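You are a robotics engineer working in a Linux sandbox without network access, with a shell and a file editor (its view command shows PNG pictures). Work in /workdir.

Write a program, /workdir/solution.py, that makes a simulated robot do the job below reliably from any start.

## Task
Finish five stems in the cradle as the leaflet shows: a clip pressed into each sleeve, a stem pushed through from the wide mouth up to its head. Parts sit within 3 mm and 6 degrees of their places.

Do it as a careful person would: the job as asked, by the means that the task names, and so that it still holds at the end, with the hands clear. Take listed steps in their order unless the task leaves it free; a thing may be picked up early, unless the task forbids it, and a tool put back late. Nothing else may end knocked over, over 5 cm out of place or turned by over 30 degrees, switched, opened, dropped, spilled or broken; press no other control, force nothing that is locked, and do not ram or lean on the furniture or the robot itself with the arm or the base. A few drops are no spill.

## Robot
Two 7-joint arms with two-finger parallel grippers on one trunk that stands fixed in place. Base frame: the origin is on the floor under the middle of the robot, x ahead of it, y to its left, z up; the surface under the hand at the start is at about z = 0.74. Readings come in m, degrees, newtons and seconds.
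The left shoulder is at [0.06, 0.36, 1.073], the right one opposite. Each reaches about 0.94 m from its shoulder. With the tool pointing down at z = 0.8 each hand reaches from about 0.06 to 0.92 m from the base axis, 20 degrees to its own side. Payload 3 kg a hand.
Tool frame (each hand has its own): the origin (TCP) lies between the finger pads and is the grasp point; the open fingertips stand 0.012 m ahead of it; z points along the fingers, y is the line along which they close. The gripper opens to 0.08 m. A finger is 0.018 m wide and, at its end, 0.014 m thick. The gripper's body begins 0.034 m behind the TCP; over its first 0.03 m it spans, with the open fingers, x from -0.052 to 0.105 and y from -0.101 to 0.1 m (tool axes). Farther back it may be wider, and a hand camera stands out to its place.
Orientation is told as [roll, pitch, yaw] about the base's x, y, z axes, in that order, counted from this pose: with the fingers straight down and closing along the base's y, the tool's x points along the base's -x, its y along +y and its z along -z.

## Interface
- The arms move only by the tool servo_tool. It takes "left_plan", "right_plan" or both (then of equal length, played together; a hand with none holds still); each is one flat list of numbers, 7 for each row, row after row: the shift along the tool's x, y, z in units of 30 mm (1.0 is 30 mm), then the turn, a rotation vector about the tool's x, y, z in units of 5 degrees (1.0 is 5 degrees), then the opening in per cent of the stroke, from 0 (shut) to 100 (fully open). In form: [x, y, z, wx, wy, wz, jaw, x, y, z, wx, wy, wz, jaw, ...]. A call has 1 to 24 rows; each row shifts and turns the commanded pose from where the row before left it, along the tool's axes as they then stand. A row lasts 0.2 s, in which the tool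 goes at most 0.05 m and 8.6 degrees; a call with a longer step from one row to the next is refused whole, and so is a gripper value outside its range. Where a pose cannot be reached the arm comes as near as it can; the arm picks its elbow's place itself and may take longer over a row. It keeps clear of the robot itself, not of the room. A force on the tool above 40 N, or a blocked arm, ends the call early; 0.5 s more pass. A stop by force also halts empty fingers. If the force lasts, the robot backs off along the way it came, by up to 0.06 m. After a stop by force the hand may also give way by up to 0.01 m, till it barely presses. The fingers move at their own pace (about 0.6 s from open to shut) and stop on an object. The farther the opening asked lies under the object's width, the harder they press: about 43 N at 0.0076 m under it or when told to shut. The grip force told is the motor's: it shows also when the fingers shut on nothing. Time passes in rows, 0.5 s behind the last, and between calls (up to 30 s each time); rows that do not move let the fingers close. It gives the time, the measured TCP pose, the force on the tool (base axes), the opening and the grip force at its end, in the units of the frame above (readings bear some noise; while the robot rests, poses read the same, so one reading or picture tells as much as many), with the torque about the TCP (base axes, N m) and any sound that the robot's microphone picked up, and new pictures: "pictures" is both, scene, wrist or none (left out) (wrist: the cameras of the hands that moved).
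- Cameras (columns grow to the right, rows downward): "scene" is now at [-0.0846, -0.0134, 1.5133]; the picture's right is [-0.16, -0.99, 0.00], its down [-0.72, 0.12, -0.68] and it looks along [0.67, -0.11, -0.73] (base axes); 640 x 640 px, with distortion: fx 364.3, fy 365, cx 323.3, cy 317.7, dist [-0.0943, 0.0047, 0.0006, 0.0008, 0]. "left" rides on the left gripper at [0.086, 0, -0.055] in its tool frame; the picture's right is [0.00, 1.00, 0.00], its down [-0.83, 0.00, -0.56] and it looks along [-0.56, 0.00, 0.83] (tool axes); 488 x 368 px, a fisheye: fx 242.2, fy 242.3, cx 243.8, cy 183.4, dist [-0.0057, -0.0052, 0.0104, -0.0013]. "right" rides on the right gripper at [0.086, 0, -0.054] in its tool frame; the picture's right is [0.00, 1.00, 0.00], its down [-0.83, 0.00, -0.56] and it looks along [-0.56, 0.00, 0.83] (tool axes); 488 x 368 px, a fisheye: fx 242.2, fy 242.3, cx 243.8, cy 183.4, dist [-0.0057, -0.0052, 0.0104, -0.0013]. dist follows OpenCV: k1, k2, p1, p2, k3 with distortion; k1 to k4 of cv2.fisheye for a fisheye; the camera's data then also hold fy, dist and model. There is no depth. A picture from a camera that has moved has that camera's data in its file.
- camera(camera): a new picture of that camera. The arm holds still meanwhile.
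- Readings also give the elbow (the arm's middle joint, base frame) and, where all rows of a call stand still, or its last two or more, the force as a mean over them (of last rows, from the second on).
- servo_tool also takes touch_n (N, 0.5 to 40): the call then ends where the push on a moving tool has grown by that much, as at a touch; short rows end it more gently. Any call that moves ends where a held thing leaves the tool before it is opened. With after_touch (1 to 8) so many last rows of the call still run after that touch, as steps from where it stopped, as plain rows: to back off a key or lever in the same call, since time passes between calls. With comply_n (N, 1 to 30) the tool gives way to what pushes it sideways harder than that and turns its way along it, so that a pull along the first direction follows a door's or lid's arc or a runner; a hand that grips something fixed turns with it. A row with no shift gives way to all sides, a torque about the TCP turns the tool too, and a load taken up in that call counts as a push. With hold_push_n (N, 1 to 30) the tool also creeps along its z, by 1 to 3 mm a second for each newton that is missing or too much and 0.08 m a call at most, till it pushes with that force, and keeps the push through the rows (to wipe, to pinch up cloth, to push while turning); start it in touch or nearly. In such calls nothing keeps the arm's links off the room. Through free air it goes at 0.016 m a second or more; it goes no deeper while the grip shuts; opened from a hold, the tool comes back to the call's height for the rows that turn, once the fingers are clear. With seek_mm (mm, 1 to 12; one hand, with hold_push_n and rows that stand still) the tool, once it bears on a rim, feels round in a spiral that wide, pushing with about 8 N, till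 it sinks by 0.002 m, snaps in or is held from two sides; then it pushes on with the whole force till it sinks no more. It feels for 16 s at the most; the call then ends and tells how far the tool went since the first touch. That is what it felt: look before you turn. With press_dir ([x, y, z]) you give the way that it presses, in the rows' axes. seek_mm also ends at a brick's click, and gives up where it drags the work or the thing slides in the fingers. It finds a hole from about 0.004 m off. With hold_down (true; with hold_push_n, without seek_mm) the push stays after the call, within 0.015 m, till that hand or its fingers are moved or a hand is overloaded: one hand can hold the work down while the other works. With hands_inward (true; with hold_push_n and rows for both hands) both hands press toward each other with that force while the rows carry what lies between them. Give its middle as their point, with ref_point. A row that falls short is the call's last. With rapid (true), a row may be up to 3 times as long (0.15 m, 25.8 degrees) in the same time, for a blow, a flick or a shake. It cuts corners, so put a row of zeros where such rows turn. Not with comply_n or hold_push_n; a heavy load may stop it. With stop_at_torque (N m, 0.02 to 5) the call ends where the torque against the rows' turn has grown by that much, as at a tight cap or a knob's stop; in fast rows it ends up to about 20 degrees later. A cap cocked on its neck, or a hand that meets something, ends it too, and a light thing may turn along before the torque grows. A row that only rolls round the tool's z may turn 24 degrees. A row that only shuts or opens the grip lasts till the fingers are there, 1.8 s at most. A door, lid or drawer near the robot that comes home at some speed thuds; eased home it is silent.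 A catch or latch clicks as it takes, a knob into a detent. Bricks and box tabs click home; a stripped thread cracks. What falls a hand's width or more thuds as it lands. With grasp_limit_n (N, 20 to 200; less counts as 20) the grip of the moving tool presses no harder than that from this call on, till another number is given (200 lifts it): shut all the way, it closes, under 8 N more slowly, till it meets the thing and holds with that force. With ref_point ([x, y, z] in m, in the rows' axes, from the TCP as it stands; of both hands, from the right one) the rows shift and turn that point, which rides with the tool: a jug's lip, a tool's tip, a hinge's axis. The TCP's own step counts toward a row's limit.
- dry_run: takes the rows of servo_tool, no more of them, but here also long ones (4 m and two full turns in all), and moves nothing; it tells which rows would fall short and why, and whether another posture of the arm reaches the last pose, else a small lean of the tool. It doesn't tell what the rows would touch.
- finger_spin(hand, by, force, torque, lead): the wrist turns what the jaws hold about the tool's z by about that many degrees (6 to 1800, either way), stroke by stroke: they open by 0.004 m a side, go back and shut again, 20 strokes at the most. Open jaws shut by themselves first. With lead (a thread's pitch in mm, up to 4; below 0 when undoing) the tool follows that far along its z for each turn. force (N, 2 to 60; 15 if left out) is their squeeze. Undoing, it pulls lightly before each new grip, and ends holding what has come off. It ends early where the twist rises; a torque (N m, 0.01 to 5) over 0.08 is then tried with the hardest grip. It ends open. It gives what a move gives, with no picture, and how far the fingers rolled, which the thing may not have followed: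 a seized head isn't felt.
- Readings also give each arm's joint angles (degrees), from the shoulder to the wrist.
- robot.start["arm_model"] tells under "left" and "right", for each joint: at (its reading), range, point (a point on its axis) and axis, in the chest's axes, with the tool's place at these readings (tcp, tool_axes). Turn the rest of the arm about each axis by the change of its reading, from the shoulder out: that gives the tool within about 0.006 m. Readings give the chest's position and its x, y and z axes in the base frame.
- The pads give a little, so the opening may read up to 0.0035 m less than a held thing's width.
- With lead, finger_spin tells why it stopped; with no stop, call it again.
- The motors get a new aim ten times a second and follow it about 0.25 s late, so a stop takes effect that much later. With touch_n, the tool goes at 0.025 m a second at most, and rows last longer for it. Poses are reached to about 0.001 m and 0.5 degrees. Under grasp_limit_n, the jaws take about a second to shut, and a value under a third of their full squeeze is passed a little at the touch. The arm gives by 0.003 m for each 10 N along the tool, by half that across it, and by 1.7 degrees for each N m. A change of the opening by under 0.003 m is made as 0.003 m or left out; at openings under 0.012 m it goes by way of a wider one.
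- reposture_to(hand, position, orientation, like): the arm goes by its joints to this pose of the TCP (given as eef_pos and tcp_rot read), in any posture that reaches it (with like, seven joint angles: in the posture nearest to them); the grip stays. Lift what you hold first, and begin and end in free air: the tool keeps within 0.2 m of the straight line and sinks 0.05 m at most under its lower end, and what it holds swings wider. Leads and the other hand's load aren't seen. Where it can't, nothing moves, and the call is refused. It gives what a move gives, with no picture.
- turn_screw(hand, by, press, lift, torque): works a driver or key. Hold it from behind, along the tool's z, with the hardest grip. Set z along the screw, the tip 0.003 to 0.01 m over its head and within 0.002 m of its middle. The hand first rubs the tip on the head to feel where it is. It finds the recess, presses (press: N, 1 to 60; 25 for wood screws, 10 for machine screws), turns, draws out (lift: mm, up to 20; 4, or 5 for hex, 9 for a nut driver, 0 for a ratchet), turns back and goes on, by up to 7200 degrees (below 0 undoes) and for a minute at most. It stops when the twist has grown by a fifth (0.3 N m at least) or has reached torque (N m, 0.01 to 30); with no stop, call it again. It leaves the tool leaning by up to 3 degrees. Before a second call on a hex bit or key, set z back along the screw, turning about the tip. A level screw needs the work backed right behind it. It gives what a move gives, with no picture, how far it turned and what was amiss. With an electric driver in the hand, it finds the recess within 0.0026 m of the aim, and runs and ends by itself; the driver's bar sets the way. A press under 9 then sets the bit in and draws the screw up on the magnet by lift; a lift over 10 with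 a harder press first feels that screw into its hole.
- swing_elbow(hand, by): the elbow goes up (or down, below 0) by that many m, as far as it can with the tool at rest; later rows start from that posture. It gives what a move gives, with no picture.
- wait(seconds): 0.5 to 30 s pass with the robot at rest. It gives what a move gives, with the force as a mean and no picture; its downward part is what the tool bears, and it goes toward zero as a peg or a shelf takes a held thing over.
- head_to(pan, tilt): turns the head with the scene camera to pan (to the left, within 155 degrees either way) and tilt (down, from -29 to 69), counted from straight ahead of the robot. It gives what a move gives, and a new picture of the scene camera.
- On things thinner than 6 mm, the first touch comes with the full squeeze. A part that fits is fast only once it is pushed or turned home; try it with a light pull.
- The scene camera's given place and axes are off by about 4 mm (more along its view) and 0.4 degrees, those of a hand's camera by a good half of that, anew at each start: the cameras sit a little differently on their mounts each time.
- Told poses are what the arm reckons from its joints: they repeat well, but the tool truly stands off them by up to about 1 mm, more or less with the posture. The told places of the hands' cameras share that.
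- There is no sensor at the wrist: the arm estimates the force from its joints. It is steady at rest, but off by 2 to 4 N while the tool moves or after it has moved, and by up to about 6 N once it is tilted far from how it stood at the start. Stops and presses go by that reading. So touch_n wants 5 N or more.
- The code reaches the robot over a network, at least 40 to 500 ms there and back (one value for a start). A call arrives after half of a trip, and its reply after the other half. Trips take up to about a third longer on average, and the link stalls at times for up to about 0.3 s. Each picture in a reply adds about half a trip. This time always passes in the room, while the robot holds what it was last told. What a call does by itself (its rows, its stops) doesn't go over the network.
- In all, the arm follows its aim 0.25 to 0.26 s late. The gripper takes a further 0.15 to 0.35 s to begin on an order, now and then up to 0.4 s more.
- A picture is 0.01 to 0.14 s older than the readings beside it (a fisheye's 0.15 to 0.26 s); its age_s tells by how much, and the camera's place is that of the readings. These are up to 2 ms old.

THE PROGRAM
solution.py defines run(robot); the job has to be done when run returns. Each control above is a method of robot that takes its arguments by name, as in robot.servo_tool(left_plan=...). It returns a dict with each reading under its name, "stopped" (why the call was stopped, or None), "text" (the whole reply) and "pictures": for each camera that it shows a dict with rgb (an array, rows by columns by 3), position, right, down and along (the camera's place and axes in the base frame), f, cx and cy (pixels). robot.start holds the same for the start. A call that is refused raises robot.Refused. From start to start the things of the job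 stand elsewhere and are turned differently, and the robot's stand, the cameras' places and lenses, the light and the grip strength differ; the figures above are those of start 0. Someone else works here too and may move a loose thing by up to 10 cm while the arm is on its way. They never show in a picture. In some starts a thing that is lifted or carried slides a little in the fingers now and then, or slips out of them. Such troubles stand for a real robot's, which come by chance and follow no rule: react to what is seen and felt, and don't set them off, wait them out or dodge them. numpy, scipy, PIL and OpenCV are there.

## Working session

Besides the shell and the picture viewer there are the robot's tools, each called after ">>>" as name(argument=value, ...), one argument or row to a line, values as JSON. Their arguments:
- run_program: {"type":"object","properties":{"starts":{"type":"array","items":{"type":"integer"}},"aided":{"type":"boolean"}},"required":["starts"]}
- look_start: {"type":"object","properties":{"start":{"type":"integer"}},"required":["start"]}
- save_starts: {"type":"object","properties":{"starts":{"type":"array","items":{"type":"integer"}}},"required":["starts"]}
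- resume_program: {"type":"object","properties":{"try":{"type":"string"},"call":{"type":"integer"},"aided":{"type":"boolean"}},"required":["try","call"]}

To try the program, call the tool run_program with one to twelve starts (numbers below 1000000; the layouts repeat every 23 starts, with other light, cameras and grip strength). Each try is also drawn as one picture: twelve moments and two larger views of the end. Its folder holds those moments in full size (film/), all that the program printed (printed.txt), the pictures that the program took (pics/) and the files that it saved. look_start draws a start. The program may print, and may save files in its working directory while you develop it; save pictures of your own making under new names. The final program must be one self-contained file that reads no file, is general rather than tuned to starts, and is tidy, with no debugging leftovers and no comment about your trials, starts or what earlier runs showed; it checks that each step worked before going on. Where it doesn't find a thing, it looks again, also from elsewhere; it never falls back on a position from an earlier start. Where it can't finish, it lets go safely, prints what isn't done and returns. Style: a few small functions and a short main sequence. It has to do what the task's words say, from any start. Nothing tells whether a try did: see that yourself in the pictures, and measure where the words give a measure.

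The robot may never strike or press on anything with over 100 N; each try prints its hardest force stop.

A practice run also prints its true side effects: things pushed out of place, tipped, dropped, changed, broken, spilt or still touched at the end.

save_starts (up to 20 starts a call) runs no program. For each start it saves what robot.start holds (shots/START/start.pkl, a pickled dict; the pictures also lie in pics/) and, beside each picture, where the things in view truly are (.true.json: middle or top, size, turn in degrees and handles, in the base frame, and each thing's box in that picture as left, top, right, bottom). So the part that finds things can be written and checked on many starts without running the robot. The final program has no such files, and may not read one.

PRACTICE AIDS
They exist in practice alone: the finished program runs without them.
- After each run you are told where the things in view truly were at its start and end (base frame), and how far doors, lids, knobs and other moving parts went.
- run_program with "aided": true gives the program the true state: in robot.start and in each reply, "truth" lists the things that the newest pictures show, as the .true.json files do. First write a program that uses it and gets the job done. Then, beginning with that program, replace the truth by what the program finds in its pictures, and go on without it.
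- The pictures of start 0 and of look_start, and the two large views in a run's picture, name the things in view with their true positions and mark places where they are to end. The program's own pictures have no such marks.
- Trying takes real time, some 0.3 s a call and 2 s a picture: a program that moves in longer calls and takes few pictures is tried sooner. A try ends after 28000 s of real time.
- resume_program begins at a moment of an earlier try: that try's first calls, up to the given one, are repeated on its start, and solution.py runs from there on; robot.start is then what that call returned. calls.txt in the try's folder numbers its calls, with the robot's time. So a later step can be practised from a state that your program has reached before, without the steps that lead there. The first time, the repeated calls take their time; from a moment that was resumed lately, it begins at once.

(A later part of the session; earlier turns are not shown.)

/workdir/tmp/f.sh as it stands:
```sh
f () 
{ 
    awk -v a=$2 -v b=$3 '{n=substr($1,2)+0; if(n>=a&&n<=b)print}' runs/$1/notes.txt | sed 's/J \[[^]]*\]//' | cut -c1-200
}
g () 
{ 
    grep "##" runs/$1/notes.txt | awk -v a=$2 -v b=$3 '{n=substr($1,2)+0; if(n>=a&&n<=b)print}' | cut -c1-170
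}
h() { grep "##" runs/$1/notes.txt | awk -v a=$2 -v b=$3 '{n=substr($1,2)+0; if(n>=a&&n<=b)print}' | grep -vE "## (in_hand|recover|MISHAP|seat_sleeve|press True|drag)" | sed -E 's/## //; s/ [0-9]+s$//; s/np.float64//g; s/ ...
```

>>> run_program(
  starts=[46,47,50,53,54,55,56,60,61,62,63,51],
  aided=true,
)

```text
start 46: the program ran to its end; ended at 1555 s after 881 calls; force stops 0; side effects: none; picture: runs/061_start46/film.png
truly, at the start (base frame, m): bare sleeve middle [0.587, 0.191, 0.748], turned 5.0 degrees; bare stem middle [0.7, -0.21, 0.755], turned 6.0 degrees; bare sleeve middle [0.587, 0.114, 0.748], turned 165.0 degrees; bare stem middle [0.702, -0.245, 0.755], turned 4.0 degrees; bare sleeve middle [0.849, 0.142, 0.748], turned -135.0 degrees; bare stem middle [0.704, -0.281, 0.755], turned 3.0 degrees; bare sleeve middle [0.725, 0.118, 0.748], turned -28.0 degrees; bare stem middle [0.706, -0.317, 0.755], turned 2.0 degrees; bare sleeve middle [0.795, 0.307, 0.748], turned 124.0 degrees; bare stem middle [0.708, -0.353, 0.755], turned 0.0 degrees; roller clip middle [0.708, 0.245, 0.742], turned -179.0 degrees; tied white cord middle [0.539, -0.266, 0.741]; tied white cord middle [0.54, -0.301, 0.74]; tied white cord middle [0.538, -0.235, 0.741]; tied white cord middle [0.541, -0.336, 0.74]; tied white cord middle [0.543, -0.368, 0.739]
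truly, at the end (base frame, m): bare sleeve middle [0.68, -0.066, 0.776], turned 90.0 degrees; bare stem middle [0.86, -0.015, 0.774], turned 90.0 degrees; bare sleeve middle [0.815, -0.066, 0.776], turned 91.0 degrees; bare stem middle [0.68, -0.015, 0.774], turned 89.0 degrees; bare sleeve middle [0.86, -0.066, 0.776], turned 90.0 degrees; bare stem middle [0.814, -0.015, 0.774], turned 90.0 degrees; bare sleeve middle [0.771, -0.066, 0.776], turned 90.0 degrees; bare stem middle [0.77, -0.015, 0.774], turned 90.0 degrees; bare sleeve middle [0.725, -0.066, 0.776], turned 90.0 degrees; bare stem middle [0.724, -0.015, 0.774], turned 90.0 degrees; roller clip middle [0.771, -0.064, 0.784], turned 90.0 degrees; roller clip middle [0.86, -0.064, 0.784], turned 91.0 degrees; roller clip middle [0.68, -0.064, 0.784], turned 90.0 degrees; roller clip middle [0.725, -0.064, 0.784], turned 90.0 degrees; roller clip middle [0.815, -0.064, 0.784], turned 91.0 degrees; flat brown box right back ear middle [0.604, 0.6, 0.741], turned to 0.0 degrees (shut 90.0, open 0.0)
truly, parts that move: white tip turns from 0 (shut) to 90 (open) degrees: 3 at the start, -23.3 to 59.4 on the way, 0.8 at the end; white tip turns from 0 (shut) to 90 (open) degrees: -5 at the start, -5 to -5 on the way, -5 at the end; white tip turns from 0 (shut) to 90 (open) degrees: 8 at the start, 8 to 8 on the way, 8 at the end; white tip turns from 0 (shut) to 90 (open) degrees: 3 at the start, 3 to 3 on the way, 3 at the end; white tip turns from 0 (shut) to 90 (open) degrees: 4 at the start, 4 to 4 on the way, 4 at the end; white tip turns from 0 (shut) to 90 (open) degrees: -7 at the start, -7 to -7 on the way, -7 at the end; flat brown box right back ear turns from 90 (shut) to 0 (open) degrees: 0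 at the start, 0 to 0 on the way, 0 at the end; flat brown box lid flap turns from 90 (shut) to 0 (open) degrees: 0 at the start, 0 to 0 on the way, 0 at the end
[625] ## lay_flat (1, 0.12) 11s
[633] ## lay_flat (-1, 0.24) 10s
[881] ## real 2026

start 47: the program ran to its end; ended at 1500 s after 780 calls; force stops 0; side effects: none; picture: runs/061_start47/film.png
truly, at the start (base frame, m): bare sleeve middle [0.703, 0.214, 0.748], turned -141.0 degrees; bare stem middle [0.747, -0.2, 0.755], turned -2.0 degrees; bare sleeve middle [0.74, 0.365, 0.748], turned -48.0 degrees; bare stem middle [0.744, -0.235, 0.755], turned -4.0 degrees; bare sleeve middle [0.85, 0.322, 0.748], turned -2.0 degrees; bare stem middle [0.741, -0.271, 0.755], turned -5.0 degrees; bare sleeve middle [0.589, 0.257, 0.748], turned -165.0 degrees; bare stem middle [0.738, -0.307, 0.755], turned -6.0 degrees; bare sleeve middle [0.823, 0.198, 0.748], turned -94.0 degrees; bare stem middle [0.735, -0.342, 0.755], turned -8.0 degrees; roller clip middle [0.594, 0.156, 0.742], turned 160.0 degrees; roller clip middle [0.629, -0.125, 0.742], turned 143.0 degrees; tied white cord middle [0.575, -0.269, 0.745]; tied white cord middle [0.571, -0.304, 0.744]; tied white cord middle [0.579, -0.234, 0.745]; tied white cord middle [0.568, -0.336, 0.744]
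truly, at the end (base frame, m): bare sleeve middle [0.77, -0.016, 0.776], turned 90.0 degrees; bare stem middle [0.86, 0.035, 0.774], turned 90.0 degrees; bare sleeve middle [0.815, -0.016, 0.776], turned 90.0 degrees; bare stem middle [0.814, 0.035, 0.774], turned 91.0 degrees; bare sleeve middle [0.68, -0.016, 0.776], turned 91.0 degrees; bare stem middle [0.769, 0.035, 0.774], turned 91.0 degrees; bare sleeve middle [0.86, -0.016, 0.776], turned 90.0 degrees; bare stem middle [0.724, 0.035, 0.774], turned 90.0 degrees; bare sleeve middle [0.725, -0.016, 0.776], turned 90.0 degrees; bare stem middle [0.68, 0.035, 0.774], turned 90.0 degrees; roller clip middle [0.815, -0.014, 0.784], turned 90.0 degrees; roller clip middle [0.86, -0.014, 0.784], turned 91.0 degrees; roller clip middle [0.725, -0.014, 0.784], turned 90.0 degrees; roller clip middle [0.77, -0.014, 0.784], turned 92.0 degrees; roller clip middle [0.68, -0.014, 0.784], turned 91.0 degrees; flat brown box right lid wing middle [0.614, 0.551, 0.741], turned to 0.0 degrees (shut 90.0, open 0.0)
truly, parts that move: flat brown box right lid wing turns from 90 (shut) to 0 (open) degrees: 0 at the start, 0 to 0 on the way, 0 at the end; white tip turns from 0 (shut) to 90 (open) degrees: 8 at the start, 8 to 8 on the way, 8 at the end; white tip turns from 0 (shut) to 90 (open) degrees: -5 at the start, -5 to -5 on the way, -5 at the end; white tip turns from 0 (shut) to 90 (open) degrees: 3 at the start, 3 to 3 on the way, 3 at the end; white tip turns from 0 (shut) to 90 (open) degrees: -7 at the start, -7 to -7 on the way, -7 at the end; white tip turns from 0 (shut) to 90 (open) degrees: 4 at the start, 4 to 4 on the way, 4 at the end; white tip turns from 0 (shut) to 90 (open) degrees: 4 at the start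, -27.1 to 12.5 on the way, -0.7 at the end; flat brown box right back ear turns from 90 (shut) to 0 (open) degrees: 0 at the start, 0 to 0 on the way, 0 at the end
[780] ## real 1962

start 50: the program ran to its end; ended at 1442 s after 781 calls; force stops 0; side effects: none; picture: runs/061_start50/film.png
truly, at the start (base frame, m): bare sleeve middle [0.612, 0.29, 0.748], turned 143.0 degrees; bare stem middle [0.794, -0.162, 0.755], turned -6.0 degrees; bare sleeve middle [0.549, -0.072, 0.748], turned 87.0 degrees; bare stem middle [0.788, -0.197, 0.755], turned -8.0 degrees; bare sleeve middle [0.617, 0.191, 0.748], turned -8.0 degrees; bare stem middle [0.783, -0.233, 0.755], turned -9.0 degrees; bare sleeve middle [0.858, 0.134, 0.748], turned 154.0 degrees; bare stem middle [0.777, -0.268, 0.755], turned -10.0 degrees; bare sleeve middle [0.845, 0.253, 0.748], turned -103.0 degrees; bare stem middle [0.772, -0.304, 0.755], turned -12.0 degrees; roller clip middle [0.592, 0.115, 0.742], turned -10.0 degrees; roller clip middle [0.662, -0.006, 0.75], turned -22.0 degrees; roller clip middle [0.644, -0.145, 0.744], turned 70.0 degrees; tied white cord middle [0.618, -0.219, 0.745]; tied white cord middle [0.611, -0.254, 0.744]; tied white cord middle [0.624, -0.185, 0.745]
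truly, at the end (base frame, m): bare sleeve middle [0.86, -0.066, 0.776], turned 90.0 degrees; bare stem middle [0.859, -0.016, 0.774], turned 91.0 degrees; bare sleeve middle [0.77, -0.066, 0.776], turned 91.0 degrees; bare stem middle [0.815, -0.015, 0.774], turned 91.0 degrees; bare sleeve middle [0.815, -0.066, 0.776], turned 91.0 degrees; bare stem middle [0.77, -0.015, 0.774], turned 91.0 degrees; bare sleeve middle [0.68, -0.066, 0.776], turned 90.0 degrees; bare stem middle [0.725, -0.015, 0.774], turned 91.0 degrees; bare sleeve middle [0.725, -0.066, 0.776], turned 91.0 degrees; bare stem middle [0.68, -0.015, 0.774], turned 90.0 degrees; roller clip middle [0.86, -0.064, 0.784], turned 90.0 degrees; roller clip middle [0.725, -0.064, 0.784], turned 91.0 degrees; roller clip middle [0.77, -0.064, 0.784], turned 91.0 degrees; roller clip middle [0.68, -0.064, 0.784], turned 91.0 degrees; roller clip middle [0.815, -0.064, 0.784], turned 91.0 degrees; flat brown box right back ear middle [0.604, 0.6, 0.741], turned to 0.0 degrees (shut 90.0, open 0.0)
truly, parts that move: white tip turns from 0 (shut) to 90 (open) degrees: -5 at the start, -29.7 to 15.4 on the way, -0.2 at the end; white tip turns from 0 (shut) to 90 (open) degrees: -5 at the start, -5 to -5 on the way, -5 at the end; white tip turns from 0 (shut) to 90 (open) degrees: 8 at the start, 8 to 8 on the way, 8 at the end; white tip turns from 0 (shut) to 90 (open) degrees: 3 at the start, 3 to 3 on the way, 3 at the end; white tip turns from 0 (shut) to 90 (open) degrees: 4 at the start, 4 to 4 on the way, 4 at the end; white tip turns from 0 (shut) to 90 (open) degrees: -7 at the start, -7 to -7 on the way, -7 at the end; flat brown box right back ear turns from 90 (shut) to 0 (open) degrees: 0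 at the start, 0 to 0 on the way, 0 at the end; flat brown box lid flap turns from 90 (shut) to 0 (open) degrees: 0 at the start, 0 to 0 on the way, 0 at the end
[781] ## real 1961

start 53: the program ran to its end; ended at 1769 s after 1067 calls; force stops 0; side effects: none; picture: runs/061_start53/film.png
truly, at the start (base frame, m): bare sleeve middle [0.587, 0.194, 0.748], turned -115.0 degrees; bare stem middle [0.745, -0.116, 0.755], turned -5.0 degrees; bare sleeve middle [0.689, 0.249, 0.748], turned -95.0 degrees; bare stem middle [0.74, -0.151, 0.755], turned -7.0 degrees; bare sleeve middle [0.811, 0.247, 0.748], turned 70.0 degrees; bare stem middle [0.735, -0.186, 0.755], turned -8.0 degrees; bare sleeve middle [0.667, 0.361, 0.748], turned -167.0 degrees; bare stem middle [0.729, -0.222, 0.755], turned -9.0 degrees; bare sleeve middle [0.757, 0.348, 0.748], turned -43.0 degrees; bare stem middle [0.724, -0.257, 0.755], turned -11.0 degrees; roller clip middle [0.555, 0.07, 0.742], turned 71.0 degrees; tied white cord middle [0.563, -0.208, 0.744]; tied white cord middle [0.558, -0.24, 0.744]; tied white cord middle [0.57, -0.174, 0.744]; tied white cord middle [0.576, -0.139, 0.745]; tied white cord middle [0.581, -0.108, 0.745]
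truly, at the end (base frame, m): bare sleeve middle [0.725, -0.016, 0.776], turned 90.0 degrees; bare stem middle [0.743, -0.123, 0.755], turned -17.0 degrees; bare sleeve middle [0.68, -0.017, 0.776], turned 90.0 degrees; bare stem middle [0.861, 0.035, 0.774], turned 90.0 degrees; bare sleeve middle [0.86, -0.016, 0.776], turned 90.0 degrees; bare stem middle [0.815, 0.035, 0.774], turned 90.0 degrees; bare sleeve middle [0.77, -0.016, 0.776], turned 90.0 degrees; bare stem middle [0.771, 0.035, 0.774], turned 90.0 degrees; bare sleeve middle [0.815, -0.016, 0.776], turned 90.0 degrees; bare stem middle [0.726, 0.029, 0.774], turned 89.0 degrees; roller clip middle [0.77, -0.014, 0.784], turned 89.0 degrees; roller clip middle [0.815, -0.014, 0.784], turned 90.0 degrees; roller clip middle [0.725, -0.014, 0.784], turned 90.0 degrees; roller clip middle [0.86, -0.014, 0.784], turned 90.0 degrees; roller clip middle [0.68, -0.015, 0.784], turned 90.0 degrees; flat brown box right lid wing middle [0.614, 0.551, 0.741], turned to 0.0 degrees (shut 90.0, open 0.0)
truly, parts that move: white tip turns from 0 (shut) to 90 (open) degrees: -5 at the start, -20.9 to 53.1 on the way, -0.4 at the end; white tip turns from 0 (shut) to 90 (open) degrees: -5 at the start, -5 to -5 on the way, -5 at the end; white tip turns from 0 (shut) to 90 (open) degrees: 8 at the start, 8 to 8 on the way, 8 at the end; white tip turns from 0 (shut) to 90 (open) degrees: 3 at the start, 3 to 3 on the way, 3 at the end; white tip turns from 0 (shut) to 90 (open) degrees: -7 at the start, -7 to -7 on the way, -7 at the end; white tip turns from 0 (shut) to 90 (open) degrees: 4 at the start, 4 to 4 on the way, 4 at the end; flat brown box right lid wing turns from 90 (shut) to 0 (open) degrees: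 0 at the start, 0 to 0 on the way, 0 at the end; flat brown box lid flap turns from 90 (shut) to 0 (open) degrees: 0 at the start, 0 to 0 on the way, 0 at the end
[518] ## roll_stem  13s
[822] ## roll_stem  17s
[992] ## roll_stem  14s
[1019] ## roll_stem  13s
Not finished: no stem could be taken. Not in place: 1 stem(s).
[1067] ## real 2295

start 54: the program ran to its end; ended at 1382 s after 780 calls; force stops 0; side effects: none; picture: runs/061_start54/film.png
truly, at the start (base frame, m): bare sleeve middle [0.606, 0.125, 0.748], turned -49.0 degrees; bare stem middle [0.82, -0.242, 0.755], turned -15.0 degrees; bare sleeve middle [0.685, 0.191, 0.748], turned 92.0 degrees; bare stem middle [0.808, -0.276, 0.755], turned -17.0 degrees; bare sleeve middle [0.816, 0.138, 0.748], turned -48.0 degrees; bare stem middle [0.797, -0.31, 0.755], turned -18.0 degrees; bare sleeve middle [0.742, 0.187, 0.748], turned -119.0 degrees; bare stem middle [0.786, -0.344, 0.755], turned -19.0 degrees; bare sleeve middle [0.764, 0.306, 0.748], turned 101.0 degrees; bare stem middle [0.775, -0.378, 0.755], turned -21.0 degrees; roller clip middle [0.706, 0.007, 0.75], turned -143.0 degrees; roller clip middle [0.641, -0.075, 0.742], turned -52.0 degrees; roller clip middle [0.671, -0.219, 0.742], turned -113.0 degrees; roller clip middle [0.743, 0.002, 0.75], turned 78.0 degrees; clip bar middle [0.597, -0.017, 0.746], turned -90.0 degrees; flat brown box lid flap middle [0.715, 0.413, 0.741], turned to 0.0 degrees (shut 90.0, open 0.0)
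truly, at the end (base frame, m): bare sleeve middle [0.815, -0.066, 0.776], turned 91.0 degrees; bare stem middle [0.86, -0.015, 0.774], turned 90.0 degrees; bare sleeve middle [0.725, -0.066, 0.776], turned 90.0 degrees; bare stem middle [0.815, -0.015, 0.774], turned 91.0 degrees; bare sleeve middle [0.86, -0.066, 0.776], turned 90.0 degrees; bare stem middle [0.77, -0.015, 0.774], turned 90.0 degrees; bare sleeve middle [0.77, -0.066, 0.776], turned 90.0 degrees; bare stem middle [0.68, -0.015, 0.774], turned 91.0 degrees; bare sleeve middle [0.68, -0.066, 0.776], turned 91.0 degrees; bare stem middle [0.725, -0.015, 0.774], turned 91.0 degrees; roller clip middle [0.725, -0.064, 0.784], turned 90.0 degrees; roller clip middle [0.77, -0.064, 0.784], turned 90.0 degrees; roller clip middle [0.68, -0.064, 0.784], turned 91.0 degrees; roller clip middle [0.86, -0.064, 0.784], turned 91.0 degrees; roller clip middle [0.815, -0.064, 0.784], turned 91.0 degrees; flat brown box right back ear middle [0.604, 0.6, 0.741], turned to 0.0 degrees (shut 90.0, open 0.0)
truly, parts that move: flat brown box lid flap turns from 90 (shut) to 0 (open) degrees: 0 at the start, 0 to 0 on the way, 0 at the end; flat brown box right back ear turns from 90 (shut) to 0 (open) degrees: 0 at the start, 0 to 0 on the way, 0 at the end; flat brown box right lid wing turns from 90 (shut) to 0 (open) degrees: 0 at the start, 0 to 0 on the way, 0 at the end; white tip turns from 0 (shut) to 90 (open) degrees: 3 at the start, -26.2 to 9.4 on the way, -5 at the end; flat brown box lid turns from 90 (shut) to 0 (open) degrees: 0 at the start, 0 to 0 on the way, 0 at the end; flat brown box left lid wing turns from 90 (shut) to 0 (open) degrees: 0 at the start, 0 to 0 on the way, 0 at the end; flat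 brown box right side turns from 90 (shut) to 0 (open) degrees: 0 at the start, 0 to 0 on the way, 0 at the end; white tip turns from 0 (shut) to 90 (open) degrees: 4 at the start, 4 to 4 on the way, 4 at the end
[780] ## real 1987

start 55: the program ran to its end; ended at 1821 s after 1007 calls; force stops 0; side effects: none; picture: runs/061_start55/film.png
truly, at the start (base frame, m): bare sleeve middle [0.649, 0.406, 0.748], turned 54.0 degrees; bare stem middle [0.755, -0.111, 0.755], turned -21.0 degrees; bare sleeve middle [0.693, 0.273, 0.748], turned -95.0 degrees; bare stem middle [0.74, -0.144, 0.755], turned -23.0 degrees; bare sleeve middle [0.798, 0.28, 0.748], turned -102.0 degrees; bare stem middle [0.726, -0.176, 0.755], turned -24.0 degrees; bare sleeve middle [0.605, 0.258, 0.748], turned -23.0 degrees; bare stem middle [0.711, -0.209, 0.755], turned -25.0 degrees; bare sleeve middle [0.859, 0.231, 0.748], turned -86.0 degrees; bare stem middle [0.696, -0.242, 0.755], turned -27.0 degrees; roller clip middle [0.615, -0.046, 0.742], turned 98.0 degrees; tied white cord middle [0.555, -0.15, 0.744]; tied white cord middle [0.542, -0.179, 0.74]; tied white cord middle [0.57, -0.119, 0.744]; stem rest middle [0.738, -0.182, 0.746], turned -114.0 degrees; tied white cord middle [0.585, -0.087, 0.745]
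truly, at the end (base frame, m): bare sleeve middle [0.77, 0.034, 0.776], turned 90.0 degrees; bare stem middle [0.86, 0.085, 0.774], turned 90.0 degrees; bare sleeve middle [0.815, 0.034, 0.776], turned 90.0 degrees; bare stem middle [0.769, 0.085, 0.774], turned 90.0 degrees; bare sleeve middle [0.725, 0.034, 0.776], turned 90.0 degrees; bare stem middle [0.815, 0.085, 0.774], turned 90.0 degrees; bare sleeve middle [0.86, 0.034, 0.776], turned 90.0 degrees; bare stem middle [0.725, 0.079, 0.774], turned 89.0 degrees; bare sleeve middle [0.68, 0.034, 0.776], turned 90.0 degrees; bare stem middle [0.68, 0.085, 0.774], turned 89.0 degrees; roller clip middle [0.725, 0.036, 0.784], turned 90.0 degrees; roller clip middle [0.815, 0.036, 0.784], turned 90.0 degrees; roller clip middle [0.86, 0.036, 0.784], turned 89.0 degrees; roller clip middle [0.77, 0.036, 0.784], turned 91.0 degrees; roller clip middle [0.68, 0.036, 0.784], turned 90.0 degrees; flat brown box right lid wing middle [0.614, 0.601, 0.741], turned to 0.0 degrees (shut 90.0, open 0.0)
truly, parts that move: flat brown box right lid wing turns from 90 (shut) to 0 (open) degrees: 0 at the start, 0 to 0 on the way, 0 at the end; flat brown box right back ear turns from 90 (shut) to 0 (open) degrees: 0 at the start, 0 to 0 on the way, 0 at the end; white tip turns from 0 (shut) to 90 (open) degrees: -5 at the start, -5 to -5 on the way, -5 at the end; white tip turns from 0 (shut) to 90 (open) degrees: 8 at the start, 8 to 8 on the way, 8 at the end; white tip turns from 0 (shut) to 90 (open) degrees: 3 at the start, 3 to 3 on the way, 3 at the end; white tip turns from 0 (shut) to 90 (open) degrees: -7 at the start, -7 to -7 on the way, -7 at the end; white tip turns from 0 (shut) to 90 (open) degrees: 4 at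 the start, 4 to 4 on the way, 4 at the end; flat brown box lid flap turns from 90 (shut) to 0 (open) degrees: 0 at the start, 0 to 0 on the way, 0 at the end
[1007] ## real 2309

start 56: the program ran to its end; ended at 1696 s after 951 calls; force stops 1, the hardest at 40 N; side effects: none; picture: runs/061_start56/film.png
truly, at the start (base frame, m): bare sleeve middle [0.617, 0.18, 0.748], turned -17.0 degrees; bare stem middle [0.785, -0.255, 0.755], turned 5.0 degrees; bare sleeve middle [0.692, 0.188, 0.748], turned -97.0 degrees; bare stem middle [0.787, -0.291, 0.755], turned 3.0 degrees; bare sleeve middle [0.775, 0.286, 0.748], turned 81.0 degrees; bare stem middle [0.788, -0.327, 0.755], turned 2.0 degrees; bare sleeve middle [0.631, 0.285, 0.748], turned -14.0 degrees; bare stem middle [0.789, -0.363, 0.755], turned 1.0 degrees; bare sleeve middle [0.867, 0.193, 0.748], turned 121.0 degrees; bare stem middle [0.791, -0.398, 0.755], turned -1.0 degrees; roller clip middle [0.595, -0.14, 0.742], turned -33.0 degrees; roller clip middle [0.597, 0.137, 0.742], turned -74.0 degrees; tied white cord middle [0.623, -0.278, 0.745]; tied white cord middle [0.623, -0.31, 0.745]; tied white cord middle [0.623, -0.345, 0.745]; tied white cord middle [0.624, -0.38, 0.744]
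truly, at the end (base frame, m): bare sleeve middle [0.725, -0.066, 0.776], turned 91.0 degrees; bare stem middle [0.861, -0.015, 0.774], turned 90.0 degrees; bare sleeve middle [0.77, -0.066, 0.776], turned 91.0 degrees; bare stem middle [0.77, -0.015, 0.774], turned 90.0 degrees; bare sleeve middle [0.68, -0.066, 0.776], turned 90.0 degrees; bare stem middle [0.814, -0.015, 0.774], turned 91.0 degrees; bare sleeve middle [0.815, -0.066, 0.776], turned 91.0 degrees; bare stem middle [0.725, -0.015, 0.774], turned 91.0 degrees; bare sleeve middle [0.86, -0.066, 0.776], turned 90.0 degrees; bare stem middle [0.68, -0.015, 0.774], turned 91.0 degrees; roller clip middle [0.725, -0.064, 0.784], turned 92.0 degrees; roller clip middle [0.86, -0.064, 0.784], turned 90.0 degrees; roller clip middle [0.815, -0.064, 0.784], turned 90.0 degrees; roller clip middle [0.68, -0.064, 0.784], turned 90.0 degrees; roller clip middle [0.77, -0.064, 0.784], turned 91.0 degrees; flat brown box right back ear middle [0.604, 0.6, 0.741], turned to 0.0 degrees (shut 90.0, open 0.0)
truly, parts that move: white tip turns from 0 (shut) to 90 (open) degrees: 3 at the start, -89.8 to 8 on the way, -1.2 at the end; white tip turns from 0 (shut) to 90 (open) degrees: 3 at the start, 3 to 3 on the way, 3 at the end; white tip turns from 0 (shut) to 90 (open) degrees: 8 at the start, 8 to 8 on the way, 8 at the end; white tip turns from 0 (shut) to 90 (open) degrees: 4 at the start, 4 to 4 on the way, 4 at the end; white tip turns from 0 (shut) to 90 (open) degrees: -7 at the start, -7 to -7 on the way, -7 at the end; flat brown box right back ear turns from 90 (shut) to 0 (open) degrees: 0 at the start, 0 to 0 on the way, 0 at the end; flat brown box lid flap turns from 90 (shut) to 0 (open) degrees: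 0 at the start, 0 to 0 on the way, 0 at the end; flat brown box left lid wing turns from 90 (shut) to 0 (open) degrees: 0 at the start, 0 to 0 on the way, 0 at the end
[699] ## comb_tip  48s
[951] ## real 2205

start 60: the program ran to its end; ended at 1767 s after 1061 calls; force stops 1, the hardest at 40 N; side effects: none; picture: runs/061_start60/film.png
truly, at the start (base frame, m): bare sleeve middle [0.636, 0.308, 0.748], turned -83.0 degrees; bare stem middle [0.797, -0.199, 0.755], turned -2.0 degrees; bare sleeve middle [0.802, 0.303, 0.748], turned -13.0 degrees; bare stem middle [0.794, -0.234, 0.755], turned -4.0 degrees; bare sleeve middle [0.776, 0.23, 0.748], turned -167.0 degrees; bare stem middle [0.791, -0.27, 0.755], turned -5.0 degrees; bare sleeve middle [0.562, 0.282, 0.748], turned 43.0 degrees; bare stem middle [0.787, -0.306, 0.755], turned -6.0 degrees; bare sleeve middle [0.874, 0.226, 0.748], turned -143.0 degrees; bare stem middle [0.784, -0.341, 0.755], turned -8.0 degrees; roller clip middle [0.575, 0.193, 0.742], turned -110.0 degrees; roller clip middle [0.698, -0.119, 0.742], turned 25.0 degrees; roller clip middle [0.624, 0.051, 0.742], turned -169.0 degrees; clip bar middle [0.597, 0.033, 0.746], turned -90.0 degrees; tied white cord middle [0.633, -0.199, 0.745]; tied white cord middle [0.629, -0.231, 0.745]
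truly, at the end (base frame, m): bare sleeve middle [0.86, -0.016, 0.776], turned 89.0 degrees; bare stem middle [0.862, 0.034, 0.774], turned 88.0 degrees; bare sleeve middle [0.68, -0.016, 0.776], turned 90.0 degrees; bare stem middle [0.814, 0.035, 0.774], turned 90.0 degrees; bare sleeve middle [0.815, -0.016, 0.776], turned 90.0 degrees; bare stem middle [0.771, 0.035, 0.774], turned 90.0 degrees; bare sleeve middle [0.725, -0.016, 0.776], turned 90.0 degrees; bare stem middle [0.724, 0.035, 0.774], turned 90.0 degrees; bare sleeve middle [0.77, -0.016, 0.776], turned 90.0 degrees; bare stem middle [0.679, 0.034, 0.774], turned 90.0 degrees; roller clip middle [0.815, -0.014, 0.784], turned 90.0 degrees; roller clip middle [0.86, -0.014, 0.784], turned 89.0 degrees; roller clip middle [0.68, -0.014, 0.784], turned 90.0 degrees; roller clip middle [0.77, -0.014, 0.784], turned 91.0 degrees; roller clip middle [0.725, -0.014, 0.784], turned 90.0 degrees; flat brown box right lid wing middle [0.615, 0.55, 0.741], turned to 0.0 degrees (shut 90.0, open 0.0)
truly, parts that move: flat brown box right lid wing turns from 90 (shut) to 0 (open) degrees: 0 at the start, 0 to 0 on the way, 0 at the end; flat brown box right back ear turns from 90 (shut) to 0 (open) degrees: 0 at the start, 0 to 0 on the way, 0 at the end; white tip turns from 0 (shut) to 90 (open) degrees: -5 at the start, -90 to 12.2 on the way, 2 at the end; flat brown box lid flap turns from 90 (shut) to 0 (open) degrees: 0 at the start, 0 to 0 on the way, 0 at the end; flat brown box lid turns from 90 (shut) to 0 (open) degrees: 0 at the start, 0 to 0 on the way, 0 at the end; white tip turns from 0 (shut) to 90 (open) degrees: 4 at the start, 4 to 4 on the way, 4 at the end; white tip turns from 0 (shut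) to 90 (open) degrees: -7 at the start, -7 to -7 on the way, -7 at the end; white tip turns from 0 (shut) to 90 (open) degrees: -89.9 at the start, -89.9 to -89.9 on the way, -89.9 at the end
[648] ## comb_tip  21s
[661] ## comb_tip  23s
[771] ## comb_tip  39s
[877] ## comb_tip  26s
[1021] ## comb_tip  17s
[1061] ## real 2402

start 61: the program ran to its end; ended at 1395 s after 817 calls; force stops 0; side effects: none; picture: runs/061_start61/film.png
truly, at the start (base frame, m): bare sleeve middle [0.592, 0.403, 0.748], turned -137.0 degrees; bare stem middle [0.844, -0.102, 0.755], turned 4.0 degrees; bare sleeve middle [0.851, 0.349, 0.748], turned 78.0 degrees; bare stem middle [0.844, -0.138, 0.755], turned 2.0 degrees; bare sleeve middle [0.583, 0.29, 0.748], turned 33.0 degrees; bare stem middle [0.845, -0.174, 0.755], turned 1.0 degrees; bare sleeve middle [0.699, 0.315, 0.748], turned -174.0 degrees; bare stem middle [0.845, -0.21, 0.755], turned 0.0 degrees; bare sleeve middle [0.724, 0.43, 0.748], turned 88.0 degrees; bare stem middle [0.845, -0.246, 0.755], turned -2.0 degrees; roller clip middle [0.674, -0.022, 0.742], turned -29.0 degrees; roller clip middle [0.631, 0.016, 0.742], turned 64.0 degrees; roller clip middle [0.764, 0.297, 0.742], turned 163.0 degrees; tied white cord middle [0.68, -0.152, 0.745]; tied white cord middle [0.681, -0.12, 0.745]; tied white cord middle [0.679, -0.187, 0.745]
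truly, at the end (base frame, m): bare sleeve middle [0.77, 0.084, 0.776], turned 90.0 degrees; bare stem middle [0.859, 0.135, 0.774], turned 90.0 degrees; bare sleeve middle [0.86, 0.084, 0.776], turned 90.0 degrees; bare stem middle [0.815, 0.135, 0.774], turned 89.0 degrees; bare sleeve middle [0.68, 0.084, 0.776], turned 90.0 degrees; bare stem middle [0.725, 0.135, 0.774], turned 90.0 degrees; bare sleeve middle [0.725, 0.084, 0.776], turned 90.0 degrees; bare stem middle [0.77, 0.135, 0.774], turned 90.0 degrees; bare sleeve middle [0.815, 0.084, 0.776], turned 90.0 degrees; bare stem middle [0.681, 0.135, 0.774], turned 90.0 degrees; roller clip middle [0.815, 0.086, 0.784], turned 91.0 degrees; roller clip middle [0.86, 0.086, 0.784], turned 91.0 degrees; roller clip middle [0.68, 0.086, 0.784], turned 90.0 degrees; roller clip middle [0.77, 0.086, 0.784], turned 91.0 degrees; roller clip middle [0.725, 0.086, 0.784], turned 90.0 degrees; flat brown box right lid wing middle [0.615, 0.65, 0.741], turned to 0.0 degrees (shut 90.0, open 0.0)
truly, parts that move: white tip turns from 0 (shut) to 90 (open) degrees: -5 at the start, -5 to -5 on the way, -5 at the end; white tip turns from 0 (shut) to 90 (open) degrees: 8 at the start, 8 to 8 on the way, 8 at the end; white tip turns from 0 (shut) to 90 (open) degrees: 4 at the start, -22.3 to 53.8 on the way, 3.3 at the end; flat brown box right lid wing turns from 90 (shut) to 0 (open) degrees: 0 at the start, 0 to 0 on the way, 0 at the end; flat brown box lid flap turns from 90 (shut) to 0 (open) degrees: 0 at the start, 0 to 0 on the way, 0 at the end
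[688] ## comb_tip  47s
[817] ## real 1935

start 62: the program ran to its end; ended at 1317 s after 707 calls; force stops 0; side effects: none; picture: runs/061_start62/film.png
truly, at the start (base frame, m): bare sleeve middle [0.668, 0.295, 0.748], turned -68.0 degrees; bare stem middle [0.829, -0.14, 0.755], turned -2.0 degrees; bare sleeve middle [0.817, 0.376, 0.748], turned -1.0 degrees; bare stem middle [0.826, -0.176, 0.755], turned -4.0 degrees; bare sleeve middle [0.678, 0.411, 0.748], turned 59.0 degrees; bare stem middle [0.823, -0.212, 0.755], turned -5.0 degrees; bare sleeve middle [0.868, 0.275, 0.748], turned -95.0 degrees; bare stem middle [0.82, -0.248, 0.755], turned -6.0 degrees; bare sleeve middle [0.564, 0.292, 0.748], turned -92.0 degrees; bare stem middle [0.817, -0.283, 0.755], turned -8.0 degrees; roller clip middle [0.562, 0.2, 0.742], turned -92.0 degrees; roller clip middle [0.614, 0.226, 0.742], turned -68.0 degrees; tied white cord middle [0.65, -0.277, 0.744]; tied white cord middle [0.654, -0.245, 0.744]; tied white cord middle [0.657, -0.21, 0.745]; tied white cord middle [0.661, -0.175, 0.745]
truly, at the end (base frame, m): bare sleeve middle [0.86, 0.034, 0.776], turned 90.0 degrees; bare stem middle [0.86, 0.085, 0.774], turned 90.0 degrees; bare sleeve middle [0.815, 0.034, 0.776], turned 90.0 degrees; bare stem middle [0.769, 0.085, 0.774], turned 90.0 degrees; bare sleeve middle [0.77, 0.034, 0.776], turned 90.0 degrees; bare stem middle [0.815, 0.085, 0.774], turned 90.0 degrees; bare sleeve middle [0.68, 0.034, 0.776], turned 90.0 degrees; bare stem middle [0.725, 0.085, 0.774], turned 91.0 degrees; bare sleeve middle [0.725, 0.034, 0.776], turned 91.0 degrees; bare stem middle [0.679, 0.085, 0.774], turned 90.0 degrees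; roller clip middle [0.68, 0.036, 0.784], turned 90.0 degrees; roller clip middle [0.725, 0.036, 0.784], turned 90.0 degrees; roller clip middle [0.815, 0.036, 0.784], turned 89.0 degrees; roller clip middle [0.86, 0.036, 0.784], turned 89.0 degrees; roller clip middle [0.77, 0.036, 0.784], turned 90.0 degrees; flat brown box right lid wing middle [0.614, 0.601, 0.741], turned to 0.0 degrees (shut 90.0, open 0.0)
truly, parts that move: flat brown box right lid wing turns from 90 (shut) to 0 (open) degrees: 0 at the start, 0 to 0 on the way, 0 at the end; white tip turns from 0 (shut) to 90 (open) degrees: -5 at the start, -5 to -5 on the way, -5 at the end; white tip turns from 0 (shut) to 90 (open) degrees: 8 at the start, 8 to 8 on the way, 8 at the end; white tip turns from 0 (shut) to 90 (open) degrees: 4 at the start, -29.9 to 8 on the way, -2.3 at the end; flat brown box right back ear turns from 90 (shut) to 0 (open) degrees: 0 at the start, 0 to 0 on the way, 0 at the end; flat brown box lid flap turns from 90 (shut) to 0 (open) degrees: 0 at the start, 0 to 0 on the way, 0 at the end; flat brown box lid turns from 90 (shut) to 0 (open) degrees: 0 at the start, 0 to 0 on the way, 0 at the end; flat brown box left lid wing turns from 90 (shut) to 0 (open) degrees: 0 at the start, 0 to 0 on the way, 0 at the end
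[707] ## real 1751

start 63: the program ran to its end; ended at 1669 s after 911 calls; force stops 0; side effects: none; picture: runs/061_start63/film.png
truly, at the start (base frame, m): bare sleeve middle [0.847, 0.317, 0.748], turned -169.0 degrees; bare stem middle [0.777, -0.137, 0.755], turned -7.0 degrees; bare sleeve middle [0.856, 0.215, 0.748], turned 14.0 degrees; bare stem middle [0.77, -0.173, 0.755], turned -9.0 degrees; bare sleeve middle [0.656, 0.387, 0.748], turned 111.0 degrees; bare stem middle [0.764, -0.208, 0.755], turned -10.0 degrees; bare sleeve middle [0.7, 0.254, 0.748], turned -92.0 degrees; bare stem middle [0.758, -0.243, 0.755], turned -11.0 degrees; bare sleeve middle [0.598, 0.241, 0.748], turned 150.0 degrees; bare stem middle [0.751, -0.278, 0.755], turned -13.0 degrees; roller clip middle [0.686, 0.131, 0.75], turned -124.0 degrees; roller clip middle [0.639, 0.188, 0.742], turned -9.0 degrees; tied white cord middle [0.613, -0.124, 0.745]; tied white cord middle [0.606, -0.155, 0.745]; tied white cord middle [0.599, -0.19, 0.745]; tied white cord middle [0.592, -0.224, 0.744]
truly, at the end (base frame, m): bare sleeve middle [0.77, 0.034, 0.776], turned 90.0 degrees; bare stem middle [0.86, 0.085, 0.774], turned 90.0 degrees; bare sleeve middle [0.68, 0.034, 0.776], turned 90.0 degrees; bare stem middle [0.815, 0.085, 0.774], turned 90.0 degrees; bare sleeve middle [0.725, 0.034, 0.776], turned 91.0 degrees; bare stem middle [0.771, 0.085, 0.774], turned 89.0 degrees; bare sleeve middle [0.815, 0.034, 0.776], turned 90.0 degrees; bare stem middle [0.724, 0.085, 0.774], turned 90.0 degrees; bare sleeve middle [0.86, 0.034, 0.776], turned 90.0 degrees; bare stem middle [0.679, 0.085, 0.774], turned 90.0 degrees; roller clip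 middle [0.86, 0.036, 0.784], turned 90.0 degrees; roller clip middle [0.725, 0.036, 0.784], turned 91.0 degrees; roller clip middle [0.68, 0.036, 0.784], turned 90.0 degrees; roller clip middle [0.815, 0.036, 0.784], turned 90.0 degrees; roller clip middle [0.77, 0.036, 0.784], turned 91.0 degrees; flat brown box right lid wing middle [0.614, 0.601, 0.741], turned to 0.0 degrees (shut 90.0, open 0.0)
truly, parts that move: white tip turns from 0 (shut) to 90 (open) degrees: -5 at the start, -5 to -5 on the way, -5 at the end; white tip turns from 0 (shut) to 90 (open) degrees: 8 at the start, 8 to 8 on the way, 8 at the end; white tip turns from 0 (shut) to 90 (open) degrees: 3 at the start, 3 to 3 on the way, 3 at the end; white tip turns from 0 (shut) to 90 (open) degrees: -7 at the start, -7 to -7 on the way, -7 at the end; white tip turns from 0 (shut) to 90 (open) degrees: 4 at the start, 4 to 4 on the way, 4 at the end; flat brown box right lid wing turns from 90 (shut) to 0 (open) degrees: 0 at the start, 0 to 0 on the way, 0 at the end; flat brown box lid flap turns from 90 (shut) to 0 (open) degrees: 0 at the start, 0 to 0 on the way, 0 at the end; white tip turns from 0 (shut) to 90 (open) degrees: 4 at the start, -20.6 to 19.8 on the way, -3.8 at the end
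[911] ## real 2136

start 51: the program ran to its end; ended at 1603 s after 880 calls; force stops 0; side effects: none; picture: runs/061_start51/film.png
truly, at the start (base frame, m): bare sleeve middle [0.719, 0.22, 0.748], turned -178.0 degrees; bare stem middle [0.666, -0.157, 0.755], turned 2.0 degrees; bare sleeve middle [0.874, 0.272, 0.748], turned -33.0 degrees; bare stem middle [0.666, -0.193, 0.755], turned 0.0 degrees; bare sleeve middle [0.703, 0.283, 0.748], turned 90.0 degrees; bare stem middle [0.665, -0.229, 0.755], turned -1.0 degrees; bare sleeve middle [0.583, 0.27, 0.748], turned -74.0 degrees; bare stem middle [0.665, -0.265, 0.755], turned -2.0 degrees; bare sleeve middle [0.783, 0.323, 0.748], turned 39.0 degrees; bare stem middle [0.665, -0.3, 0.755], turned -4.0 degrees; roller clip middle [0.658, 0.263, 0.742], turned 169.0 degrees; roller clip middle [0.629, 0.289, 0.742], turned 110.0 degrees; roller clip middle [0.644, 0.205, 0.742], turned -33.0 degrees; stem rest middle [0.679, -0.229, 0.746], turned -91.0 degrees; tied white cord middle [0.515, -0.2, 0.72]; tied white cord middle [0.514, -0.169, 0.722]
truly, at the end (base frame, m): bare sleeve middle [0.86, 0.034, 0.776], turned 90.0 degrees; bare stem middle [0.86, 0.085, 0.774], turned 90.0 degrees; bare sleeve middle [0.77, 0.034, 0.776], turned 91.0 degrees; bare stem middle [0.816, 0.085, 0.774], turned 90.0 degrees; bare sleeve middle [0.815, 0.034, 0.776], turned 90.0 degrees; bare stem middle [0.77, 0.085, 0.774], turned 90.0 degrees; bare sleeve middle [0.725, 0.034, 0.776], turned 91.0 degrees; bare stem middle [0.725, 0.085, 0.774], turned 91.0 degrees; bare sleeve middle [0.68, 0.034, 0.776], turned 90.0 degrees; bare stem middle [0.68, 0.085, 0.774], turned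 90.0 degrees; roller clip middle [0.68, 0.036, 0.784], turned 90.0 degrees; roller clip middle [0.86, 0.036, 0.784], turned 90.0 degrees; roller clip middle [0.815, 0.036, 0.784], turned 90.0 degrees; roller clip middle [0.725, 0.036, 0.784], turned 91.0 degrees; roller clip middle [0.77, 0.036, 0.784], turned 91.0 degrees; flat brown box right lid wing middle [0.614, 0.601, 0.741], turned to 0.0 degrees (shut 90.0, open 0.0)
truly, parts that move: flat brown box right lid wing turns from 90 (shut) to 0 (open) degrees: 0 at the start, 0 to 0 on the way, 0 at the end; white tip turns from 0 (shut) to 90 (open) degrees: 8 at the start, 8 to 8 on the way, 8 at the end; white tip turns from 0 (shut) to 90 (open) degrees: 3 at the start, 3 to 3 on the way, 3 at the end; white tip turns from 0 (shut) to 90 (open) degrees: -5 at the start, -5 to -5 on the way, -5 at the end; white tip turns from 0 (shut) to 90 (open) degrees: -7 at the start, -7 to -7 on the way, -7 at the end; white tip turns from 0 (shut) to 90 (open) degrees: 4 at the start, 4 to 4 on the way, 4 at the end; flat brown box lid flap turns from 90 (shut) to 0 (open) degrees: 0 at the start, 0 to 0 on the way, 0 at the end; white tip turns from 0 (shut) to 90 (open) degrees: 4 at the start, -25.3 to 83.8 on the way, 2.9 at the end
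[571] ## lay_flat (-1, 0.12) 14s
[580] ## lay_flat (-1, 0.24) 13s
[880] ## real 2106
```

```bash
cd /workdir; for s in 46 47 50 51 53 54 55 56 60 61 62 63; do echo "== $s"; grep "## END" runs/061_start$s/notes.txt | sed -E 's/^.*END (bare |roller )//; s/ +/ /g; s/\[ /[/g' | grep -E "stem|t[1-9]"; done; . tmp/f.sh; grep -E "## (head|take|roll_stem|fetch_stem|push_on|lay_flat|push_home|set_aside|MISHAP|put_back)" runs/061_start55/notes.txt | tail -42 | cut -c1-150
```

```text
== 46
stem [860 -15 774] y90 t0 | [814 -15 774] y90 t0 | [770 -15 774] y90 t0 | [724 -15 774] y90 t0 | [680 -15 774] y89 t0
== 47
stem [860 35 774] y90 t0 | [814 35 774] y91 t0 | [769 35 774] y91 t0 | [724 35 774] y90 t0 | [680 35 774] y90 t0
== 50
stem [859 -16 774] y91 t0 | [815 -15 774] y91 t0 | [770 -15 774] y91 t0 | [725 -15 774] y91 t0 | [680 -15 774] y90 t0
== 51
stem [860 85 774] y90 t180 | [816 85 774] y90 t0 | [770 85 774] y90 t0 | [725 85 774] y91 t0 | [680 85 774] y90 t0
== 53
stem [861 35 774] y90 t0 | [815 35 774] y90 t0 | [771 35 774] y90 t0 | [743 -123 755] y-17 t135 | [726 29 774] y89 t0
== 54
stem [860 -15 774] y90 t0 | [815 -15 774] y91 t0 | [770 -15 774] y90 t0 | [725 -15 774] y91 t0 | [680 -15 774] y91 t0
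== 55
stem [860 85 774] y90 t0 | [815 85 774] y90 t0 | [769 85 774] y90 t0 | [725 79 774] y89 t0 | [680 85 774] y89 t0
== 56
stem [861 -15 774] y90 t0 | [814 -15 774] y91 t0 | [770 -15 774] y90 t0 | [725 -15 774] y91 t0 | [680 -15 774] y91 t0
== 60
stem [862 34 774] y88 t0 | [814 35 774] y90 t0 | [771 35 774] y90 t0 | [724 35 774] y90 t0 | [679 34 774] y90 t0
== 61
stem [859 135 774] y90 t0 | [815 135 774] y89 t0 | [770 135 774] y90 t0 | [725 135 774] y90 t0 | [681 135 774] y90 t0
== 62
stem [860 85 774] y90 t0 | [815 85 774] y90 t0 | [769 85 774] y90 t0 | [725 85 774] y91 t0 | [679 85 774] y90 t0
== 63
stem [860 85 774] y90 t0 | [815 85 774] y90 t0 | [771 85 774] y89 t180 | [724 85 774] y90 t0 | [679 85 774] y90 t0
[223] ## take True gap 10.4 10s
[247] ## take False gap 0.0 14s
[257] ## take True gap 6.4 11s
[276] ## take True gap 10.4 16s
[304] ## take True gap 6.4 17s
[321] ## take True gap 10.4 13s
[346] ## take True gap 10.4 14s
[545] ## take True gap 12.0 7s
[564] ## take True gap 10.4 10s
[599] ## set_aside False 0s
[613] ## take True gap 4.9 13s
[618] ## set_aside True 29s
[630] ## take True gap 4.9 13s
[635] ## set_aside True 31s
[650] ## take True gap 10.8 16s
[658] ## set_aside True 40s
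[671] ## take True gap 4.9 12s
[678] ## set_aside True 35s
[694] ## take True gap 10.8 18s
[694] ## fetch_stem 5.5 [ 89.9 -26.  -16. ] short 45 245s
[737] ## push_on short 42.7 19s
[741] ## head roll 0 mid [861.2  43.5 775.5] s0.53 true [859.  44. 774.] y90.0 t0 z[0.77, 0.778] sleeve [859.  34. 776.] y90.0 t0 z[0.767, 0.784]
[747] ## push_home short 0.3 17s
[750] ## head roll 0 mid [862.   85.5 775.5] s0.56 true [860.  85. 774.] y90.0 t0 z[0.77, 0.778] sleeve [860.  34. 776.] y90.0 t0 z[0.767, 0.784]
[770] ## take True gap 10.8 18s
[770] ## fetch_stem 5.4 [89.8 -7.  -6. ] short 30 43s
[806] ## push_on short 26.8 19s
[810] ## head roll 0 mid [816.5  59.  775.5] s0.63 true [815.  60. 774.] y90.0 t0 z[0.77, 0.778] sleeve [815.  34. 776.] y90.0 t0 z[0.767, 0.784]
[816] ## push_home short 0.2 15s
[819] ## head roll 0 mid [817.5  84.6 775.5] s0.58 true [815.  85. 774.] y90.0 t0 z[0.77, 0.778] sleeve [815.  34. 776.] y90.0 t0 z[0.767, 0.784]
[831] ## take True gap 10.8 13s
[831] ## fetch_stem 2.1 [89.9 -7.   0. ] short -0 31s
[871] ## push_on short 1.8 18s
[875] ## head roll 0 mid [770.8  83.5 775.5] s0.58 true [769.  85. 774.] y90.0 t0 z[0.77, 0.778] sleeve [770.  34. 776.] y90.0 t0 z[0.767, 0.784]
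[889] ## take True gap 10.8 12s
[889] ## fetch_stem 2.1 [89.7 -7.   0. ] short -0 25s
[939] ## push_on short -0.0 12s
[943] ## head roll 0 mid [726.   83.5 775.5] s0.57 true [725.  85. 774.] y90.0 t0 z[0.77, 0.778] sleeve [725.  34. 776.] y90.0 t0 z[0.767, 0.784]
[956] ## take True gap 10.8 8s
[956] ## fetch_stem 1.7 [89.5 -7.   0. ] short -0 18s
[998] ## push_on short 0.1 13s
[1002] ## head roll 0 mid [681.2  83.8 775.5] s0.49 true [680.  85. 774.] y89.0 t0 z[0.77, 0.778] sleeve [680.  34. 776.] y90.0 t0 z[0.767, 0.784]
```

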